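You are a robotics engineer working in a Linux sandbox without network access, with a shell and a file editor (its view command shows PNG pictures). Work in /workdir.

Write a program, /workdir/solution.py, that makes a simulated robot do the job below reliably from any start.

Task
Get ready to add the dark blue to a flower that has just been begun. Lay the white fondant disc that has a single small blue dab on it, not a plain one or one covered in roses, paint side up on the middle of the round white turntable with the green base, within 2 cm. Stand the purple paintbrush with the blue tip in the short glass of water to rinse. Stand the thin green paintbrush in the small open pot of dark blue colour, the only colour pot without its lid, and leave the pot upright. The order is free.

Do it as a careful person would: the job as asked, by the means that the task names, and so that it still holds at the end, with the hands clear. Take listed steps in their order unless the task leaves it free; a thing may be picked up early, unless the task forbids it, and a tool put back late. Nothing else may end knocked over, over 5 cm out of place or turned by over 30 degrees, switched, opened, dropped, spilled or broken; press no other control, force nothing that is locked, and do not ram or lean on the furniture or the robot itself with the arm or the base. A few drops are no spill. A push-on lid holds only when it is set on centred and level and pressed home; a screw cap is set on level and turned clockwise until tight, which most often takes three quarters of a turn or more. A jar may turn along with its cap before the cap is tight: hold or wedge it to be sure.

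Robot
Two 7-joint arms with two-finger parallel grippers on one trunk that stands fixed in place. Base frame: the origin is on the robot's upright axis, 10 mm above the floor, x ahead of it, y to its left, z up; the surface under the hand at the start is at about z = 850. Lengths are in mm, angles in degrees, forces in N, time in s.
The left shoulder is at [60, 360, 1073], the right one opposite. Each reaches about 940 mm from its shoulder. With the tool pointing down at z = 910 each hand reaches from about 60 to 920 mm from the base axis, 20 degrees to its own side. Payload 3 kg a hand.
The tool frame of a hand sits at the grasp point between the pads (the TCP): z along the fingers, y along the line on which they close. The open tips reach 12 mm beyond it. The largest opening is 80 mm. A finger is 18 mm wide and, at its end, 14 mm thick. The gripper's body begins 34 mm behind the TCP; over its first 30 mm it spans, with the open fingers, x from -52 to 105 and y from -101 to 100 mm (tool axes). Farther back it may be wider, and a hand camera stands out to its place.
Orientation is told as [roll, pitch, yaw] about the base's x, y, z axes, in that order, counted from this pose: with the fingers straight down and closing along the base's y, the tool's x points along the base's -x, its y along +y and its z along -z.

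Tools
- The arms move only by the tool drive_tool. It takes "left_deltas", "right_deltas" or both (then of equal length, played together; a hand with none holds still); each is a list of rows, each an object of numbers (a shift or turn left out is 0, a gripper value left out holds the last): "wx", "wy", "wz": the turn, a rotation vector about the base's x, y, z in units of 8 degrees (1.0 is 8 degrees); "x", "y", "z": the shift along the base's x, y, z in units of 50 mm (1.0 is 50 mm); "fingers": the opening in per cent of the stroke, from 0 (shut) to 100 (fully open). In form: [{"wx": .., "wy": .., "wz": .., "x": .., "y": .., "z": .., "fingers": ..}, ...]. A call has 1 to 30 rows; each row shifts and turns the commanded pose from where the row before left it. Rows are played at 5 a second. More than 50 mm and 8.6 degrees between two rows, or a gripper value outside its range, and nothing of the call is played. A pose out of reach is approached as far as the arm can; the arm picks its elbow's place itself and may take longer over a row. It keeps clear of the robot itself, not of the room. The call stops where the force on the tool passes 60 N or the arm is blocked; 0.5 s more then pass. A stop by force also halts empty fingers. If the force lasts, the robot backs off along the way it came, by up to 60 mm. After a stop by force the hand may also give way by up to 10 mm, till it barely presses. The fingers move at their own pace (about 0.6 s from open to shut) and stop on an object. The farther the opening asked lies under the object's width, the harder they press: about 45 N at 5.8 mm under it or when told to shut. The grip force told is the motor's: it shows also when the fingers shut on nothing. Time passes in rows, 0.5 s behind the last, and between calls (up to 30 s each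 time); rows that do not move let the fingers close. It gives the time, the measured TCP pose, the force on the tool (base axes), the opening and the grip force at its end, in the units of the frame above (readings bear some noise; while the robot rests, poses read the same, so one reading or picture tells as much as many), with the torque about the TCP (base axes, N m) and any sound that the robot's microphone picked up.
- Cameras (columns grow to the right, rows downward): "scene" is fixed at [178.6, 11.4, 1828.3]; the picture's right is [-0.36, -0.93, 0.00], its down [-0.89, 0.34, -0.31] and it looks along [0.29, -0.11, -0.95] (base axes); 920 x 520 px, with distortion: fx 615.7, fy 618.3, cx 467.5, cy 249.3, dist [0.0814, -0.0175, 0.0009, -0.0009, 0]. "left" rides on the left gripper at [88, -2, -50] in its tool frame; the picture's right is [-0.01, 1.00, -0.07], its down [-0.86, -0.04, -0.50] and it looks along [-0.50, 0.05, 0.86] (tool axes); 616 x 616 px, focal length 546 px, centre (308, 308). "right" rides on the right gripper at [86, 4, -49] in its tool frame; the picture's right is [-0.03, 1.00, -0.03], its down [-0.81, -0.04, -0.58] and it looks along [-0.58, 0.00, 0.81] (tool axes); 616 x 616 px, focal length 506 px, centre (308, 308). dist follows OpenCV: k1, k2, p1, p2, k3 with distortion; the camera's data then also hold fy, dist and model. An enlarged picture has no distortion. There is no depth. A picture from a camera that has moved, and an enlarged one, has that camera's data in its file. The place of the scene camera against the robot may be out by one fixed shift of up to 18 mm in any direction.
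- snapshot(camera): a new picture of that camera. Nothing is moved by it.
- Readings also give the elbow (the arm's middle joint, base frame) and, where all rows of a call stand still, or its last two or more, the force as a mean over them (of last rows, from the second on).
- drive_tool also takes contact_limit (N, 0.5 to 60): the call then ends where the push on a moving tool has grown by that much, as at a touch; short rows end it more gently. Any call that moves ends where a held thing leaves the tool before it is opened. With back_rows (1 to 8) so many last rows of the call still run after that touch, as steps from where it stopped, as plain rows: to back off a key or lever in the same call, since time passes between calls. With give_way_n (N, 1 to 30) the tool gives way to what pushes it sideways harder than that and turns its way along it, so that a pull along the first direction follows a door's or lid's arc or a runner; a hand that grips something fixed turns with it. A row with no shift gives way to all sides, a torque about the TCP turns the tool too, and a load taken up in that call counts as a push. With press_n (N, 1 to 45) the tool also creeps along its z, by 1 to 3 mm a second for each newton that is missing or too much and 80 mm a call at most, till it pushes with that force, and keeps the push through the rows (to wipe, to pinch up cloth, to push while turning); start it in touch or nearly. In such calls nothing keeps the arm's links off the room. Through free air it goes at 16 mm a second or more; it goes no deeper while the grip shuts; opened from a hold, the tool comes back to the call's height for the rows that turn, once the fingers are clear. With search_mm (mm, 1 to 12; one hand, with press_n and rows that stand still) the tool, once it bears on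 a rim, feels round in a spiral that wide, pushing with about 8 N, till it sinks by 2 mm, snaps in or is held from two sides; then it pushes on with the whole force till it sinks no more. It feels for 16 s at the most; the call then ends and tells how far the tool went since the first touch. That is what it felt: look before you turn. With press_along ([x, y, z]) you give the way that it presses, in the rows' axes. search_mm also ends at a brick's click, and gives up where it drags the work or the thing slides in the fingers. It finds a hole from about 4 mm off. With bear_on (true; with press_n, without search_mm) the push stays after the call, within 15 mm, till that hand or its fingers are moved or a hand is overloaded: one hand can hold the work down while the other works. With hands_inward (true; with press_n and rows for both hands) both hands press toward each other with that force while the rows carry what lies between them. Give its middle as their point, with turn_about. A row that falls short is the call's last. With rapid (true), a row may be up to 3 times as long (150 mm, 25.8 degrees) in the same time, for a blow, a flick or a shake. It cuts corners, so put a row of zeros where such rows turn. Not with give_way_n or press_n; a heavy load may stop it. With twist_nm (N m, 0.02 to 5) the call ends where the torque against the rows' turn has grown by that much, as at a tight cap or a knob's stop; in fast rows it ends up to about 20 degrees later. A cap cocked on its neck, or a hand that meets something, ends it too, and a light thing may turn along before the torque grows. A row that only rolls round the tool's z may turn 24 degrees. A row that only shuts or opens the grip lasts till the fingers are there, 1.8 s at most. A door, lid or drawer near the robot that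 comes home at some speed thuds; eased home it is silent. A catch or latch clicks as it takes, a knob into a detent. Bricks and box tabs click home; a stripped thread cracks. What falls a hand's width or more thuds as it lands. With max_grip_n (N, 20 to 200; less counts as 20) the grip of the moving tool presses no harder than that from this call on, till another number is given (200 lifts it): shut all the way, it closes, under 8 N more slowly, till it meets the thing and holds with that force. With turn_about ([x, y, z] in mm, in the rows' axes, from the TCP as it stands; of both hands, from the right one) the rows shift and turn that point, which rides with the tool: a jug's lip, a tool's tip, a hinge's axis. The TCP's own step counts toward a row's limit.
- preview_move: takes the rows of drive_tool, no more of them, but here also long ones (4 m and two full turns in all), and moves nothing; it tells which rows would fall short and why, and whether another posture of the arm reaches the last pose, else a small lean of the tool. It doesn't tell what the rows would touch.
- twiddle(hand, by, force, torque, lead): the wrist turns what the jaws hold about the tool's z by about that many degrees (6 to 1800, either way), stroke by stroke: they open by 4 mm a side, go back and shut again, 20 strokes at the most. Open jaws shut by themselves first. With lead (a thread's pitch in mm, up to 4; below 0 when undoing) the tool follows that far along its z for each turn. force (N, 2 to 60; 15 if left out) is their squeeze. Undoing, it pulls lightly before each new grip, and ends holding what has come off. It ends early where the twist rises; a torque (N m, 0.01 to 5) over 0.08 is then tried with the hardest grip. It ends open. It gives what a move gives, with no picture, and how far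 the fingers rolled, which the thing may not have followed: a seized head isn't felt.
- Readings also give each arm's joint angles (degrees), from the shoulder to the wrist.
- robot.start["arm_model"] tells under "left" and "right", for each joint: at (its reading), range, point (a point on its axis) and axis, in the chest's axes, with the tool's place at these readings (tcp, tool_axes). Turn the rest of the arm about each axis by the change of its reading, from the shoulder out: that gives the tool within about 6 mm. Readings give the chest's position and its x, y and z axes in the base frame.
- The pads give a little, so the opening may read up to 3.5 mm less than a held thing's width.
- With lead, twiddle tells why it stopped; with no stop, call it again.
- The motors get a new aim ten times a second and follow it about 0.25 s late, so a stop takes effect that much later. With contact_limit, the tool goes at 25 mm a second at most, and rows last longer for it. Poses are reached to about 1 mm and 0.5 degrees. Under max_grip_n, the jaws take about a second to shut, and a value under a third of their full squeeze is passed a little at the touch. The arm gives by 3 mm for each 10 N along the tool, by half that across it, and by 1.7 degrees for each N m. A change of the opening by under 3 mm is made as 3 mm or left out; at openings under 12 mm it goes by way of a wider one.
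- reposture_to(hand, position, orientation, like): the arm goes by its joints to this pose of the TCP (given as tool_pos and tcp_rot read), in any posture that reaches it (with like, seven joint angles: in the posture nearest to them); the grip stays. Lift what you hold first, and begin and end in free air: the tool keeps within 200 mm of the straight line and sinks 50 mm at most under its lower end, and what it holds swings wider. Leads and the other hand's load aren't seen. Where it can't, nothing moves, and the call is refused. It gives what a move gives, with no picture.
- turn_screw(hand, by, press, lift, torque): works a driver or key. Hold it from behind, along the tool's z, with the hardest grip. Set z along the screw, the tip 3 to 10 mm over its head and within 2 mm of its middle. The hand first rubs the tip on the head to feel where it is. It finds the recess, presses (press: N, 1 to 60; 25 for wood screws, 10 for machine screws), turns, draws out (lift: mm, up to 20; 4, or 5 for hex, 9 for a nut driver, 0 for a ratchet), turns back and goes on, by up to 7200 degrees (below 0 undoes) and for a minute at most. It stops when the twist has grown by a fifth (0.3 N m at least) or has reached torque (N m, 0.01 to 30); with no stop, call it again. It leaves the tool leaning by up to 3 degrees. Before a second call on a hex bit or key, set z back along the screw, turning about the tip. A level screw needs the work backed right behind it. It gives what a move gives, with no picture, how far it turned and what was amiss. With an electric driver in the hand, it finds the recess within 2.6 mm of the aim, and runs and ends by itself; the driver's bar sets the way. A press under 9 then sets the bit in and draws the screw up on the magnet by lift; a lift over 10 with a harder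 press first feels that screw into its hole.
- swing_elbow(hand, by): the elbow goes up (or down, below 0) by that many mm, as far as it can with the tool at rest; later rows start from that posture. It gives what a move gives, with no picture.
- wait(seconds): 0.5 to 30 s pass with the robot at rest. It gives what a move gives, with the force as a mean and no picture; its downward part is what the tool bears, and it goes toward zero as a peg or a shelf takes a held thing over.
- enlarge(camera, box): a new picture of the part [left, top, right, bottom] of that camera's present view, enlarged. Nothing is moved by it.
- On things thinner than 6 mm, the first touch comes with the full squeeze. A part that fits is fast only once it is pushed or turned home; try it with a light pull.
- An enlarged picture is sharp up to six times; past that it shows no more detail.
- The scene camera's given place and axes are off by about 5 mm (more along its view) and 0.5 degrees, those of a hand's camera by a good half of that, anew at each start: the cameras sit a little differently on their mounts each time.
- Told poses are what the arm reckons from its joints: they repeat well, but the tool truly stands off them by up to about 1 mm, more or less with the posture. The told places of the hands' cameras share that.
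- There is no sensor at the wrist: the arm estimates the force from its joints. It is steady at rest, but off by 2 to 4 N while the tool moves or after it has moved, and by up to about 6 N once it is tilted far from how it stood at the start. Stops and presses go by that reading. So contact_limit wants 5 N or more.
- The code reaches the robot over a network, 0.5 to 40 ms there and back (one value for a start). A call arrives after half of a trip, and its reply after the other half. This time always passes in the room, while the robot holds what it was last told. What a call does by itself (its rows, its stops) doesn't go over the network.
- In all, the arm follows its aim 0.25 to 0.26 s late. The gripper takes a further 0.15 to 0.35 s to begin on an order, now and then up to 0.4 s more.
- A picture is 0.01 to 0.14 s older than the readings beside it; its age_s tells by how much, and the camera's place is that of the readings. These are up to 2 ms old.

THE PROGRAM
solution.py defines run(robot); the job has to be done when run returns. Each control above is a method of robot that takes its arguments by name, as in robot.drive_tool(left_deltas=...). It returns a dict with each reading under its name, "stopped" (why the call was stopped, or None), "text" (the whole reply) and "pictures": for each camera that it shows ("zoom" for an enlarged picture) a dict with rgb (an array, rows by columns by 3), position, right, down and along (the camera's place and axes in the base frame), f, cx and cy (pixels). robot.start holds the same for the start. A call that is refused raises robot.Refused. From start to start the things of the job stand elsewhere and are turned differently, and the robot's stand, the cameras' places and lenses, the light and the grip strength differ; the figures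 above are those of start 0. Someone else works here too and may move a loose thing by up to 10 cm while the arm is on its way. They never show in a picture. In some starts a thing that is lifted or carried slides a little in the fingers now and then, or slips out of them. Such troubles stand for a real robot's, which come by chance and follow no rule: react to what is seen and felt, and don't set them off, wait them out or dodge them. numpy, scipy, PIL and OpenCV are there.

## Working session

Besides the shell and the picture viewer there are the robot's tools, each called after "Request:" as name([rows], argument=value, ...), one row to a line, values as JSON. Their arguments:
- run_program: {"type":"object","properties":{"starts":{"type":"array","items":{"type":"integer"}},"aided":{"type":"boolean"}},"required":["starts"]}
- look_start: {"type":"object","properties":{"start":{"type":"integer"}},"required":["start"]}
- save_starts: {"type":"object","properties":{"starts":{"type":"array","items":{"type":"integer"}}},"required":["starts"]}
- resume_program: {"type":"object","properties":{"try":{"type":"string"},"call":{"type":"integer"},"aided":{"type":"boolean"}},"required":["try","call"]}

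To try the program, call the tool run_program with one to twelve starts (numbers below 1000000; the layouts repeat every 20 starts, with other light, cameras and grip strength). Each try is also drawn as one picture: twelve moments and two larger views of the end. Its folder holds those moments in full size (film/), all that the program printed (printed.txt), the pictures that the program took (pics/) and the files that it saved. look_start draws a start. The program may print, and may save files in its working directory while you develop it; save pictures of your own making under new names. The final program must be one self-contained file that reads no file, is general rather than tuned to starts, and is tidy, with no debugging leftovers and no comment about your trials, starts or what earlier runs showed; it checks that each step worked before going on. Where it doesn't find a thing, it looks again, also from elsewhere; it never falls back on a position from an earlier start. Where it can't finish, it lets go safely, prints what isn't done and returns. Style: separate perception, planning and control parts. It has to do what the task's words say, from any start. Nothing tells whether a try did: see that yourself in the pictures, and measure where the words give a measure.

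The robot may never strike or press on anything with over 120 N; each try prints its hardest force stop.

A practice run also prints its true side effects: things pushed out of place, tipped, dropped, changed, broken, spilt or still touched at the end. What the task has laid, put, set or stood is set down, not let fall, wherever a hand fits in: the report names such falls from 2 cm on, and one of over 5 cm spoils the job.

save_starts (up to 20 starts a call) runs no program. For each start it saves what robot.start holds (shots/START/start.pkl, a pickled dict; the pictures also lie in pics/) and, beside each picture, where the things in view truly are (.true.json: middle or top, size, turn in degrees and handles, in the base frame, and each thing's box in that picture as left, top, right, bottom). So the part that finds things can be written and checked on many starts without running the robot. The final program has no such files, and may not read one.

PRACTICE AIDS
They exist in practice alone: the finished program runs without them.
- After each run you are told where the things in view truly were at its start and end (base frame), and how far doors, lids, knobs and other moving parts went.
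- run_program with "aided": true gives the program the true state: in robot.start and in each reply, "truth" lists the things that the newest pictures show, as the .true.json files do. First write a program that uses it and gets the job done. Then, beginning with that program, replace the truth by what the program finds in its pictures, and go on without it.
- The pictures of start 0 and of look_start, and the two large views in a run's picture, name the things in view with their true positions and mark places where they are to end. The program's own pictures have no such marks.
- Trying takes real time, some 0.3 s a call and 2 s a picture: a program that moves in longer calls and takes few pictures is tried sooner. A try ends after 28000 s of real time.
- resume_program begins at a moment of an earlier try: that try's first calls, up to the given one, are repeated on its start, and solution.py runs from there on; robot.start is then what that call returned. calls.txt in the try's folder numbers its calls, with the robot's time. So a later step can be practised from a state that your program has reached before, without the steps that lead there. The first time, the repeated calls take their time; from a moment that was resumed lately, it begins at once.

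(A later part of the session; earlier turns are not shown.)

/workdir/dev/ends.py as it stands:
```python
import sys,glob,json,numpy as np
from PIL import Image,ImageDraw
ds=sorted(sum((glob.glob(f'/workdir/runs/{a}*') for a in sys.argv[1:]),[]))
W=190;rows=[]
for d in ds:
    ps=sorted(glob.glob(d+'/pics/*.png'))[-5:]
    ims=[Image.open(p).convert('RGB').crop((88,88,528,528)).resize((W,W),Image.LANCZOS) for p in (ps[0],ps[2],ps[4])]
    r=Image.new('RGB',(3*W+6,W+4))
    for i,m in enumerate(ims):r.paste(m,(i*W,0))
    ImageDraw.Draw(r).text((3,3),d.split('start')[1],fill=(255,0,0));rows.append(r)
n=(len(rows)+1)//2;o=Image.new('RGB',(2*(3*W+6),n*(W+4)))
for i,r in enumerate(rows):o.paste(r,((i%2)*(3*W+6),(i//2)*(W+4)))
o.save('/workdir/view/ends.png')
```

Request:
run_program(starts=[120,121,122,123,124,125,126,127,128,129], aided=false)

```text
start 120: the program ran to its end; ended at 231 s after 128 calls; force stops 0; side effects: none; picture: runs/032_start120/film.png
truly, at the start (base frame, mm): part-painted topper middle [546.0, 39.0, 853.0], turned 44.0 degrees; turntable top top [472.0, -322.0, 900.0], turned -90.0 degrees; purple paintbrush middle [664.0, -121.0, 854.0], turned -57.0 degrees; water glass middle [481.0, -58.0, 890.0], turned -179.0 degrees; green liner brush middle [474.0, 204.0, 854.0], turned -90.0 degrees; gel colour pot middle [404.0, -39.0, 868.0], turned 111.0 degrees; turntable plate middle [472.0, -322.0, 895.0], turned to -0.0 degrees (shut 0.0, open 360.0); icing turntable middle [472.0, -322.0, 869.0], turned -90.0 degrees; paint palette middle [724.0, 86.0, 858.0], turned -69.0 degrees; fondant lump middle [628.0, 318.0, 861.0]; orange wash brush middle [638.0, -424.0, 854.0], turned 179.0 degrees; cocktail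 stick middle [751.0, 287.0, 855.0], turned -23.0 degrees; pink dusting brush middle [643.0, -469.0, 854.0], turned 175.0 degrees; cocktail stick middle [763.0, 282.0, 855.0], turned -23.0 degrees; plain topper middle [688.0, -78.0, 853.0], turned -143.0 degrees; stick dish middle [769.0, 279.0, 855.0], turned -113.0 degrees
truly, at the end (base frame, mm): part-painted topper middle [471.0, -322.0, 903.0], turned 14.0 degrees; turntable top top [472.0, -322.0, 900.0], turned -90.0 degrees; purple paintbrush middle [498.0, -65.0, 920.0], turned 163.0 degrees; water glass middle [481.0, -58.0, 890.0], turned -179.0 degrees; green liner brush middle [393.0, -62.0, 915.0], turned 57.0 degrees; gel colour pot middle [405.0, -38.0, 868.0], turned 111.0 degrees; turntable plate middle [472.0, -322.0, 895.0], turned to 0.0 degrees (shut 0.0, open 360.0); icing turntable middle [472.0, -322.0, 869.0], turned -90.0 degrees
truly, parts that move: turntable plate turns from 0 (shut) to 360 (open) degrees: -0 at the start, -0 to -0 on the way, 0 at the end
Done: dabbed disc to turntable
Done: purple brush to water glass
Done: green brush to open colour pot

start 121: the program ran to its end; ended at 238 s after 135 calls; force stops 0; side effects: none; picture: runs/032_start121/film.png
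truly, at the start (base frame, mm): part-painted topper middle [529.0, 24.0, 854.0], turned 60.0 degrees; turntable top top [450.0, -329.0, 902.0], turned -91.0 degrees; purple paintbrush middle [643.0, -129.0, 856.0], turned -57.0 degrees; water glass middle [393.0, -102.0, 892.0], turned 155.0 degrees; green liner brush middle [456.0, 197.0, 856.0], turned -91.0 degrees; gel colour pot middle [374.0, 17.0, 870.0], turned 155.0 degrees; fondant lump middle [611.0, 310.0, 863.0]; paint palette middle [712.0, 80.0, 859.0], turned -120.0 degrees; cocktail stick middle [720.0, 262.0, 857.0], turned 10.0 degrees; cocktail stick middle [733.0, 265.0, 857.0], turned 11.0 degrees; turntable plate middle [450.0, -329.0, 896.0], turned to 0.0 degrees (shut 0.0, open 360.0); stick dish middle [739.0, 266.0, 856.0], turned -80.0 degrees; cocktail stick middle [745.0, 267.0, 857.0], turned 10.0 degrees; cocktail stick middle [759.0, 269.0, 857.0], turned 12.0 degrees; orange wash brush middle [615.0, -432.0, 856.0], turned 178.0 degrees; fondant rolling pin middle [653.0, 406.0, 864.0], turned 92.0 degrees
truly, at the end (base frame, mm): part-painted topper middle [453.0, -329.0, 904.0], turned 60.0 degrees; turntable top top [450.0, -328.0, 902.0], turned -91.0 degrees; purple paintbrush middle [409.0, -110.0, 921.0], turned 167.0 degrees; water glass middle [393.0, -102.0, 892.0], turned 155.0 degrees; green liner brush middle [354.0, 32.0, 916.0], turned -43.0 degrees; gel colour pot middle [376.0, 15.0, 870.0], turned 155.0 degrees; turntable plate middle [450.0, -328.0, 896.0], turned to -0.2 degrees (shut 0.0, open 360.0); icing turntable middle [450.0, -328.0, 871.0], turned -91.0 degrees
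truly, parts that move: turntable plate turns from 0 (shut) to 360 (open) degrees: 0 at the start, -0.2 to 0 on the way, -0.2 at the end
Done: dabbed disc to turntable
Done: purple brush to water glass
Done: green brush to open colour pot

start 122: the program ran to its end; ended at 266 s after 149 calls; force stops 0; side effects: none; picture: runs/032_start122/film.png
truly, at the start (base frame, mm): part-painted topper middle [540.0, -24.0, 855.0], turned 171.0 degrees; turntable top top [496.0, -275.0, 902.0], turned -92.0 degrees; purple paintbrush middle [695.0, -81.0, 856.0], turned -59.0 degrees; water glass middle [657.0, -221.0, 892.0], turned 50.0 degrees; green liner brush middle [517.0, 251.0, 856.0], turned -92.0 degrees; gel colour pot middle [580.0, 76.0, 870.0], turned -126.0 degrees; turntable plate middle [496.0, -275.0, 897.0], turned to 0.0 degrees (shut 0.0, open 360.0); icing turntable middle [496.0, -275.0, 871.0], turned -92.0 degrees; orange wash brush middle [659.0, -383.0, 856.0], turned 177.0 degrees; pink dusting brush middle [663.0, -428.0, 856.0], turned 173.0 degrees; gold dust pan middle [772.0, -209.0, 859.0], turned -62.0 degrees; fondant lump middle [675.0, 359.0, 863.0]; paint palette middle [770.0, 130.0, 860.0], turned -44.0 degrees; plain topper middle [729.0, -40.0, 855.0], turned -90.0 degrees; cocktail stick middle [758.0, 306.0, 857.0], turned -34.0 degrees; cupcake middle [608.0, -615.0, 883.0]
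truly, at the end (base frame, mm): part-painted topper middle [496.0, -275.0, 905.0], turned 171.0 degrees; turntable top top [496.0, -275.0, 902.0], turned -92.0 degrees; purple paintbrush middle [671.0, -233.0, 922.0], turned 142.0 degrees; water glass middle [657.0, -221.0, 892.0], turned 50.0 degrees; green liner brush middle [579.0, 50.0, 917.0], turned 71.0 degrees; gel colour pot middle [581.0, 78.0, 870.0], turned -126.0 degrees; turntable plate middle [496.0, -275.0, 897.0], turned to -0.1 degrees (shut 0.0, open 360.0); icing turntable middle [496.0, -275.0, 871.0], turned -92.0 degrees
truly, parts that move: turntable plate turns from 0 (shut) to 360 (open) degrees: 0 at the start, -0.1 to 0 on the way, -0.1 at the end
Done: dabbed disc to turntable
Done: purple brush to water glass
Done: green brush to open colour pot

start 123: the program ran to its end; ended at 228 s after 129 calls; force stops 0; side effects: none; picture: runs/032_start123/film.png
truly, at the start (base frame, mm): part-painted topper middle [606.0, 120.0, 857.0], turned -2.0 degrees; turntable top top [490.0, -297.0, 905.0], turned -89.0 degrees; purple paintbrush middle [678.0, -92.0, 859.0], turned -56.0 degrees; water glass middle [371.0, -92.0, 895.0], turned 62.0 degrees; green liner brush middle [481.0, 229.0, 859.0], turned -89.0 degrees; gel colour pot middle [384.0, -211.0, 873.0], turned 71.0 degrees; turntable plate middle [490.0, -297.0, 899.0], turned to -0.0 degrees (shut 0.0, open 360.0); orange wash brush middle [658.0, -395.0, 859.0], turned 180.0 degrees; pink dusting brush middle [665.0, -441.0, 859.0], turned 176.0 degrees; fondant lump middle [633.0, 346.0, 866.0]; paint palette middle [747.0, 122.0, 862.0], turned -76.0 degrees
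truly, at the end (base frame, mm): part-painted topper middle [492.0, -297.0, 907.0], turned -2.0 degrees; turntable top top [490.0, -297.0, 905.0], turned -89.0 degrees; purple paintbrush middle [361.0, -76.0, 925.0], turned -55.0 degrees; water glass middle [371.0, -92.0, 895.0], turned 62.0 degrees; green liner brush middle [362.0, -226.0, 916.0], turned 47.0 degrees; gel colour pot middle [384.0, -210.0, 873.0], turned 72.0 degrees; turntable plate middle [490.0, -297.0, 899.0], turned to 0.0 degrees (shut 0.0, open 360.0); icing turntable middle [490.0, -297.0, 874.0], turned -89.0 degrees
truly, parts that move: turntable plate turns from 0 (shut) to 360 (open) degrees: -0 at the start, -0 to -0 on the way, 0 at the end; window handle turns from 0 (shut) to 90 (open) degrees: 0 at the start, 0 to 0 on the way, 0 at the end
Done: dabbed disc to turntable
Done: purple brush to water glass
Done: green brush to open colour pot

start 124: the program ran to its end; ended at 233 s after 132 calls; force stops 0; side effects: none; picture: runs/032_start124/film.png
truly, at the start (base frame, mm): part-painted topper middle [498.0, 109.0, 866.0], turned 74.0 degrees; turntable top top [501.0, -292.0, 914.0], turned -85.0 degrees; purple paintbrush middle [675.0, -76.0, 868.0], turned -52.0 degrees; water glass middle [495.0, -101.0, 904.0], turned -20.0 degrees; green liner brush middle [458.0, 232.0, 868.0], turned -85.0 degrees; gel colour pot middle [323.0, 181.0, 882.0], turned 59.0 degrees; fondant lump middle [602.0, 359.0, 875.0]; cocktail stick middle [732.0, 317.0, 869.0], turned 6.0 degrees; paint palette middle [735.0, 146.0, 871.0], turned -71.0 degrees; cocktail stick middle [745.0, 318.0, 869.0], turned 6.0 degrees; stick dish middle [752.0, 319.0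, 868.0], turned -84.0 degrees; cocktail stick middle [758.0, 320.0, 869.0], turned 5.0 degrees; cocktail stick middle [772.0, 321.0, 869.0], turned 7.0 degrees; fondant rolling pin middle [634.0, 461.0, 877.0], turned 98.0 degrees; turntable plate middle [501.0, -292.0, 909.0], turned to -0.0 degrees (shut 0.0, open 360.0); plain topper middle [709.0, -43.0, 866.0], turned -74.0 degrees
truly, at the end (base frame, mm): part-painted topper middle [501.0, -292.0, 916.0], turned 73.0 degrees; turntable top top [501.0, -292.0, 914.0], turned -86.0 degrees; purple paintbrush middle [513.0, -107.0, 934.0], turned 159.0 degrees; water glass middle [495.0, -101.0, 904.0], turned -20.0 degrees; green liner brush middle [299.0, 187.0, 928.0], turned -16.0 degrees; gel colour pot middle [326.0, 179.0, 882.0], turned 56.0 degrees; turntable plate middle [501.0, -292.0, 909.0], turned to -0.4 degrees (shut 0.0, open 360.0); icing turntable middle [501.0, -292.0, 883.0], turned -85.0 degrees
truly, parts that move: turntable plate turns from 0 (shut) to 360 (open) degrees: -0 at the start, -0.4 to -0 on the way, -0.4 at the end
Done: dabbed disc to turntable
Done: purple brush to water glass
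Done: green brush to open colour pot

start 125: the program ran to its end; ended at 272 s after 151 calls; force stops 0; side effects: none; picture: runs/032_start125/film.png
truly, at the start (base frame, mm): part-painted topper middle [590.0, 62.0, 864.0], turned 27.0 degrees; turntable top top [530.0, -270.0, 912.0], turned -91.0 degrees; purple paintbrush middle [723.0, -71.0, 866.0], turned -57.0 degrees; water glass middle [555.0, -141.0, 902.0], turned -53.0 degrees; green liner brush middle [535.0, 256.0, 866.0], turned -91.0 degrees; gel colour pot middle [382.0, 248.0, 880.0], turned 131.0 degrees; turntable plate middle [530.0, -270.0, 907.0], turned to -0.0 degrees (shut 0.0, open 360.0); fondant lump middle [690.0, 369.0, 873.0]
truly, at the end (base frame, mm): part-painted topper middle [531.0, -272.0, 914.0], turned 48.0 degrees; turntable top top [530.0, -270.0, 912.0], turned -90.0 degrees; purple paintbrush middle [559.0, -123.0, 932.0], turned -96.0 degrees; water glass middle [555.0, -141.0, 902.0], turned -53.0 degrees; green liner brush middle [356.0, 252.0, 927.0], turned 7.0 degrees; gel colour pot middle [384.0, 248.0, 880.0], turned 132.0 degrees; turntable plate middle [530.0, -270.0, 907.0], turned to 0.0 degrees (shut 0.0, open 360.0); icing turntable middle [530.0, -270.0, 881.0], turned -91.0 degrees
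truly, parts that move: turntable plate turns from 0 (shut) to 360 (open) degrees: -0 at the start, -0 to -0 on the way, 0 at the end
dabbed disc: stopped in row 18 (right hand): the held thing left the tool; the commanded pose is now the measured one
Done: dabbed disc to turntable
Done: purple brush to water glass
Done: green brush to open colour pot

start 126: the program ran to its end; ended at 225 s after 130 calls; force stops 0; side effects: none; picture: runs/032_start126/film.png
truly, at the start (base frame, mm): part-painted topper middle [511.0, 113.0, 870.0], turned 110.0 degrees; turntable top top [564.0, -229.0, 917.0], turned -85.0 degrees; purple paintbrush middle [735.0, -11.0, 871.0], turned -51.0 degrees; water glass middle [610.0, -42.0, 907.0], turned 35.0 degrees; green liner brush middle [515.0, 295.0, 871.0], turned -85.0 degrees; gel colour pot middle [618.0, 273.0, 885.0], turned -152.0 degrees; turntable plate middle [564.0, -229.0, 912.0], turned to 0.0 degrees (shut 0.0, open 360.0); fondant lump middle [657.0, 423.0, 879.0]; cocktail stick middle [764.0, 380.0, 872.0], turned 9.0 degrees; cocktail stick middle [777.0, 382.0, 872.0], turned 9.0 degrees; stick dish middle [783.0, 383.0, 872.0], turned -81.0 degrees; paint palette middle [796.0, 211.0, 875.0], turned -97.0 degrees; cocktail stick middle [790.0, 384.0, 872.0], turned 8.0 degrees; fondant rolling pin middle [689.0, 523.0, 880.0], turned 98.0 degrees; cocktail stick middle [804.0, 386.0, 872.0], turned 10.0 degrees; fondant ring middle [615.0, 617.0, 879.0], turned -40.0 degrees
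truly, at the end (base frame, mm): part-painted topper middle [566.0, -231.0, 920.0], turned 107.0 degrees; turntable top top [564.0, -229.0, 917.0], turned -85.0 degrees; purple paintbrush middle [613.0, -24.0, 937.0], turned -106.0 degrees; water glass middle [610.0, -42.0, 907.0], turned 35.0 degrees; green liner brush middle [623.0, 246.0, 932.0], turned 101.0 degrees; gel colour pot middle [618.0, 274.0, 885.0], turned -153.0 degrees; turntable plate middle [564.0, -229.0, 912.0], turned to -0.4 degrees (shut 0.0, open 360.0)
truly, parts that move: turntable plate turns from 0 (shut) to 360 (open) degrees: 0 at the start, -0.4 to 0 on the way, -0.4 at the end
Done: dabbed disc to turntable
Done: purple brush to water glass
Done: green brush to open colour pot

start 127: the program ran to its end; ended at 235 s after 130 calls; force stops 0; side effects: none; picture: runs/032_start127/film.png
truly, at the start (base frame, mm): part-painted topper middle [498.0, 47.0, 863.0], turned 6.0 degrees; turntable top top [465.0, -347.0, 911.0], turned -93.0 degrees; purple paintbrush middle [664.0, -155.0, 865.0], turned -59.0 degrees; water glass middle [630.0, -362.0, 901.0], turned -179.0 degrees; green liner brush middle [488.0, 178.0, 865.0], turned -93.0 degrees; gel colour pot middle [482.0, -51.0, 879.0], turned 157.0 degrees; fondant lump middle [647.0, 286.0, 872.0]; turntable plate middle [465.0, -347.0, 906.0], turned to -0.0 degrees (shut 0.0, open 360.0); cocktail stick middle [794.0, 249.0, 866.0], turned -19.0 degrees; paint palette middle [741.0, 58.0, 868.0], turned -85.0 degrees; cocktail stick middle [807.0, 245.0, 866.0], turned -19.0 degrees; stick dish middle [814.0, 242.0, 866.0], turned -109.0 degrees; cocktail stick middle [820.0, 240.0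, 866.0], turned -20.0 degrees; cocktail stick middle [834.0, 235.0, 866.0], turned -18.0 degrees; fondant rolling pin middle [692.0, 380.0, 873.0], turned 90.0 degrees; orange wash brush middle [627.0, -456.0, 865.0], turned 176.0 degrees
truly, at the end (base frame, mm): part-painted topper middle [465.0, -347.0, 913.0], turned 6.0 degrees; turntable top top [465.0, -347.0, 911.0], turned -93.0 degrees; purple paintbrush middle [640.0, -377.0, 931.0], turned 117.0 degrees; water glass middle [630.0, -362.0, 901.0], turned -179.0 degrees; green liner brush middle [479.0, -76.0, 925.0], turned 74.0 degrees; gel colour pot middle [482.0, -49.0, 879.0], turned 156.0 degrees; turntable plate middle [465.0, -347.0, 906.0], turned to 0.0 degrees (shut 0.0, open 360.0); icing turntable middle [465.0, -347.0, 880.0], turned -93.0 degrees
truly, parts that move: turntable plate turns from 0 (shut) to 360 (open) degrees: -0 at the start, -0 to -0 on the way, 0 at the end; kitchen scale tare button slides from 0 (shut) to 2 (open) mm: -0 at the start, -0 to -0 on the way, -0 at the end
Done: dabbed disc to turntable
Done: purple brush to water glass
Done: green brush to open colour pot

start 128: the program ran to its end; ended at 580 s after 316 calls; force stops 0; side effects: topper tipped; topper was dropped, not set down; picture: runs/032_start128/film.png
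truly, at the start (base frame, mm): part-painted topper middle [558.0, -5.0, 854.0], turned -5.0 degrees; turntable top top [493.0, -314.0, 902.0], turned -93.0 degrees; purple paintbrush middle [694.0, -123.0, 856.0], turned -60.0 degrees; water glass middle [429.0, -78.0, 892.0], turned 5.0 degrees; green liner brush middle [521.0, 212.0, 856.0], turned -93.0 degrees; gel colour pot middle [365.0, -166.0, 870.0], turned 76.0 degrees; turntable plate middle [493.0, -314.0, 896.0], turned to -0.0 degrees (shut 0.0, open 360.0); icing turntable middle [493.0, -314.0, 871.0], turned -93.0 degrees; fondant lump middle [680.0, 318.0, 863.0]; orange wash brush middle [654.0, -424.0, 856.0], turned 176.0 degrees; pink dusting brush middle [657.0, -470.0, 856.0], turned 172.0 degrees; paint palette middle [773.0, 67.0, 859.0], turned -100.0 degrees; cocktail stick middle [813.0, 279.0, 857.0], turned -26.0 degrees; fondant rolling pin middle [726.0, 412.0, 864.0], turned 90.0 degrees; cocktail stick middle [826.0, 273.0, 857.0], turned -26.0 degrees; stick dish middle [832.0, 270.0, 856.0], turned -116.0 degrees
truly, at the end (base frame, mm): part-painted topper middle [563.0, -178.0, 854.0], turned -116.0 degrees; turntable top top [493.0, -314.0, 902.0], turned -93.0 degrees; purple paintbrush middle [446.0, -85.0, 921.0], turned 160.0 degrees; water glass middle [429.0, -78.0, 892.0], turned 5.0 degrees; green liner brush middle [339.0, -166.0, 916.0], turned -2.0 degrees; gel colour pot middle [367.0, -167.0, 870.0], turned 73.0 degrees; turntable plate middle [493.0, -314.0, 896.0], turned to -0.1 degrees (shut 0.0, open 360.0); icing turntable middle [493.0, -314.0, 871.0], turned -93.0 degrees
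truly, parts that move: turntable plate turns from 0 (shut) to 360 (open) degrees: -0 at the start, -0.1 to -0 on the way, -0.1 at the end
dabbed disc: stopped in row 17 (right hand): the held thing left the tool; the commanded pose is now the measured one
dabbed disc: the dabbed disc is nowhere to be seen
green brush: the left hand fell short of its pose
green brush: the left hand fell short of its pose
green brush: the left hand fell short of its pose
green brush: the left hand fell short of its pose
green brush: the left hand fell short of its pose
dabbed disc: the dabbed disc is nowhere to be seen
Not done: dabbed disc to turntable
Done: purple brush to water glass
Done: green brush to open colour pot

start 129: the program ran to its end; ended at 231 s after 128 calls; force stops 0; side effects: none; picture: runs/032_start129/film.png
truly, at the start (base frame, mm): part-painted topper middle [625.0, 20.0, 872.0], turned -83.0 degrees; turntable top top [443.0, -280.0, 919.0], turned -92.0 degrees; purple paintbrush middle [641.0, -86.0, 873.0], turned -59.0 degrees; water glass middle [517.0, -44.0, 909.0], turned -23.0 degrees; green liner brush middle [461.0, 245.0, 873.0], turned -92.0 degrees; gel colour pot middle [300.0, -136.0, 887.0], turned 62.0 degrees; gold dust pan middle [732.0, -245.0, 876.0], turned -47.0 degrees; turntable plate middle [443.0, -280.0, 914.0], turned to -0.0 degrees (shut 0.0, open 360.0); orange wash brush middle [606.0, -387.0, 873.0], turned 177.0 degrees; purple lid middle [814.0, -228.0, 903.0], turned -81.0 degrees; red lid middle [834.0, -287.0, 903.0], turned -102.0 degrees; pink dusting brush middle [610.0, -433.0, 873.0], turned 173.0 degrees; gel colour pot middle [814.0, -228.0, 887.0], turned -81.0 degrees; yellow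 lid middle [830.0, -171.0, 903.0], turned -85.0 degrees; gel colour pot middle [834.0, -287.0, 887.0], turned -102.0 degrees; gel colour pot middle [830.0, -171.0, 887.0], turned -85.0 degrees
truly, at the end (base frame, mm): part-painted topper middle [443.0, -281.0, 922.0], turned -83.0 degrees; turntable top top [443.0, -280.0, 919.0], turned -92.0 degrees; purple paintbrush middle [534.0, -50.0, 939.0], turned 162.0 degrees; water glass middle [517.0, -44.0, 909.0], turned -23.0 degrees; green liner brush middle [288.0, -158.0, 934.0], turned 53.0 degrees; gel colour pot middle [302.0, -134.0, 887.0], turned 61.0 degrees; turntable plate middle [443.0, -280.0, 914.0], turned to -0.1 degrees (shut 0.0, open 360.0); icing turntable middle [443.0, -280.0, 888.0], turned -92.0 degrees
truly, parts that move: turntable plate turns from 0 (shut) to 360 (open) degrees: -0 at the start, -0.1 to -0 on the way, -0.1 at the end
Done: dabbed disc to turntable
Done: purple brush to water glass
Done: green brush to open colour pot
```

```bash
cd /workdir/dev && python ends.py 032; cd /workdir; cat runs/032_start128/calls.txt | cut -c1-200 | head -120; ls runs/032_start128 runs/032_start128/pics | head -150
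```

```text
1 2.0 s drive_tool
2 4.5 s drive_tool
3 6.5 s drive_tool
4 6.5 s snapshot
5 9.8 s drive_tool
6 9.8 s snapshot
7 13.4 s drive_tool
8 13.4 s snapshot
9 18.4 s drive_tool
10 18.4 s snapshot
11 21.5 s drive_tool
12 23.6 s drive_tool
13 23.6 s snapshot
14 27.4 s drive_tool
15 27.4 s snapshot
16 30.9 s drive_tool
17 30.9 s snapshot
18 36.1 s drive_tool
19 36.1 s snapshot
20 39.1 s drive_tool
21 39.1 s snapshot
22 58.7 s drive_tool
23 58.7 s snapshot
24 60.3 s drive_tool
25 64.6 s drive_tool
26 64.6 s snapshot
27 67.4 s drive_tool
28 67.4 s snapshot
29 69.3 s drive_tool
30 72.2 s drive_tool
31 73.0 s drive_tool
32 73.0 s snapshot
33 74.1 s drive_tool
34 74.9 s drive_tool
35 75.8 s drive_tool
36 77.8 s drive_tool
37 78.7 s drive_tool
38 79.9 s drive_tool
39 81.4 s drive_tool
40 82.1 s drive_tool
41 83.8 s drive_tool
42 87.6 s drive_tool
43 89.2 s drive_tool
44 91.4 s drive_tool
45 91.4 s snapshot
46 95.8 s drive_tool
47 95.9 s snapshot
48 102.6 s drive_tool
49 102.7 s snapshot
50 106.2 s drive_tool
51 106.2 s snapshot
52 110.5 s drive_tool
53 110.5 s snapshot
54 110.8 s snapshot
55 115.4 s drive_tool
56 117.3 s drive_tool
57 117.4 s snapshot
58 120.7 s drive_tool
59 120.7 s snapshot
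60 124.3 s drive_tool
61 124.3 s snapshot
62 129.2 s drive_tool
63 129.3 s snapshot
64 132.4 s drive_tool
65 134.5 s drive_tool
66 134.5 s snapshot
67 138.2 s drive_tool
68 138.2 s snapshot
69 141.8 s drive_tool
70 141.8 s snapshot
71 147.0 s drive_tool
72 147.0 s snapshot
73 149.9 s drive_tool
74 150.0 s snapshot
75 154.1 s drive_tool
76 154.1 s snapshot
77 157.4 s drive_tool
78 157.5 s snapshot
79 161.0 s drive_tool
80 161.0 s snapshot
81 166.0 s drive_tool
82 166.0 s snapshot
83 168.8 s drive_tool
84 171.1 s drive_tool
85 171.1 s snapshot
86 174.8 s drive_tool
87 174.8 s snapshot
88 178.4 s drive_tool
89 178.4 s snapshot
90 183.6 s drive_tool
91 183.6 s snapshot
92 186.9 s drive_tool
93 186.9 s snapshot
94 191.5 s drive_tool
95 191.6 s snapshot
96 194.9 s drive_tool
97 194.9 s snapshot
98 198.5 s drive_tool
99 198.5 s snapshot
100 203.4 s drive_tool
101 203.5 s snapshot
102 206.6 s drive_tool
103 208.4 s drive_tool
104 208.4 s snapshot
105 212.2 s drive_tool
106 212.2 s snapshot
107 215.7 s drive_tool
108 215.7 s snapshot
109 220.9 s drive_tool
110 220.9 s snapshot
111 223.7 s drive_tool
112 223.7 s snapshot
113 231.8 s drive_tool
114 231.9 s snapshot
115 233.8 s drive_tool
116 236.8 s drive_tool
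117 236.8 s snapshot
118 239.6 s drive_tool
119 239.6 s snapshot
120 241.5 s drive_tool
runs/032_start128:
calls.txt
film
film.png
pics
printed.txt
solution.py

runs/032_start128/pics:
000_left.json
000_left.png
000_right.json
000_right.png
000_scene.json
000_scene.png
005_left.json
005_left.png
007_left.json
007_left.png
010_left.json
010_left.png
012_left.json
012_left.png
016_right.json
016_right.png
019_right.json
019_right.png
021_right.json
021_right.png
024_right.json
024_right.png
026_scene.json
026_scene.png
029_right.json
029_right.png
033_right.json
033_right.png
035_right.json
035_right.png
040_right.json
040_right.png
056_right.json
056_right.png
059_right.json
059_right.png
062_right.json
062_right.png
064_right.json
064_right.png
067_right.json
067_right.png
068_scene.json
068_scene.png
072_left.json
072_left.png
074_left.json
074_left.png
077_left.json
077_left.png
079_left.json
079_left.png
083_right.json
083_right.png
085_right.json
085_right.png
088_right.json
088_right.png
090_right.json
090_right.png
093_scene.json
093_scene.png
095_left.json
095_left.png
097_left.json
097_left.png
100_left.json
100_left.png
102_left.json
102_left.png
106_right.json
106_right.png
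108_right.json
108_right.png
110_right.json
110_right.png
113_right.json
113_right.png
115_scene.json
115_scene.png
117_left.json
117_left.png
119_left.json
119_left.png
122_left.json
122_left.png
124_left.json
124_left.png
127_right.json
127_right.png
130_right.json
130_right.png
132_right.json
132_right.png
134_right.json
134_right.png
137_scene.json
137_scene.png
139_right.json
139_right.png
143_right.json
143_right.png
145_right.json
145_right.png
149_right.json
149_right.png
152_right.json
152_right.png
156_right.json
156_right.png
157_right.json
157_right.png
159_right.json
159_right.png
161_right.json
161_right.png
162_right.json
162_right.png
164_right.json
164_right.png
165_right.json
165_right.png
168_right.json
168_right.png
172_right.json
172_right.png
174_right.json
174_right.png
178_left.json
178_left.png
181_left.json
181_left.png
183_left.json
183_left.png
188_left.json
188_left.png
191_left.json
191_left.png
204_left.json
204_left.png
207_left.json
```

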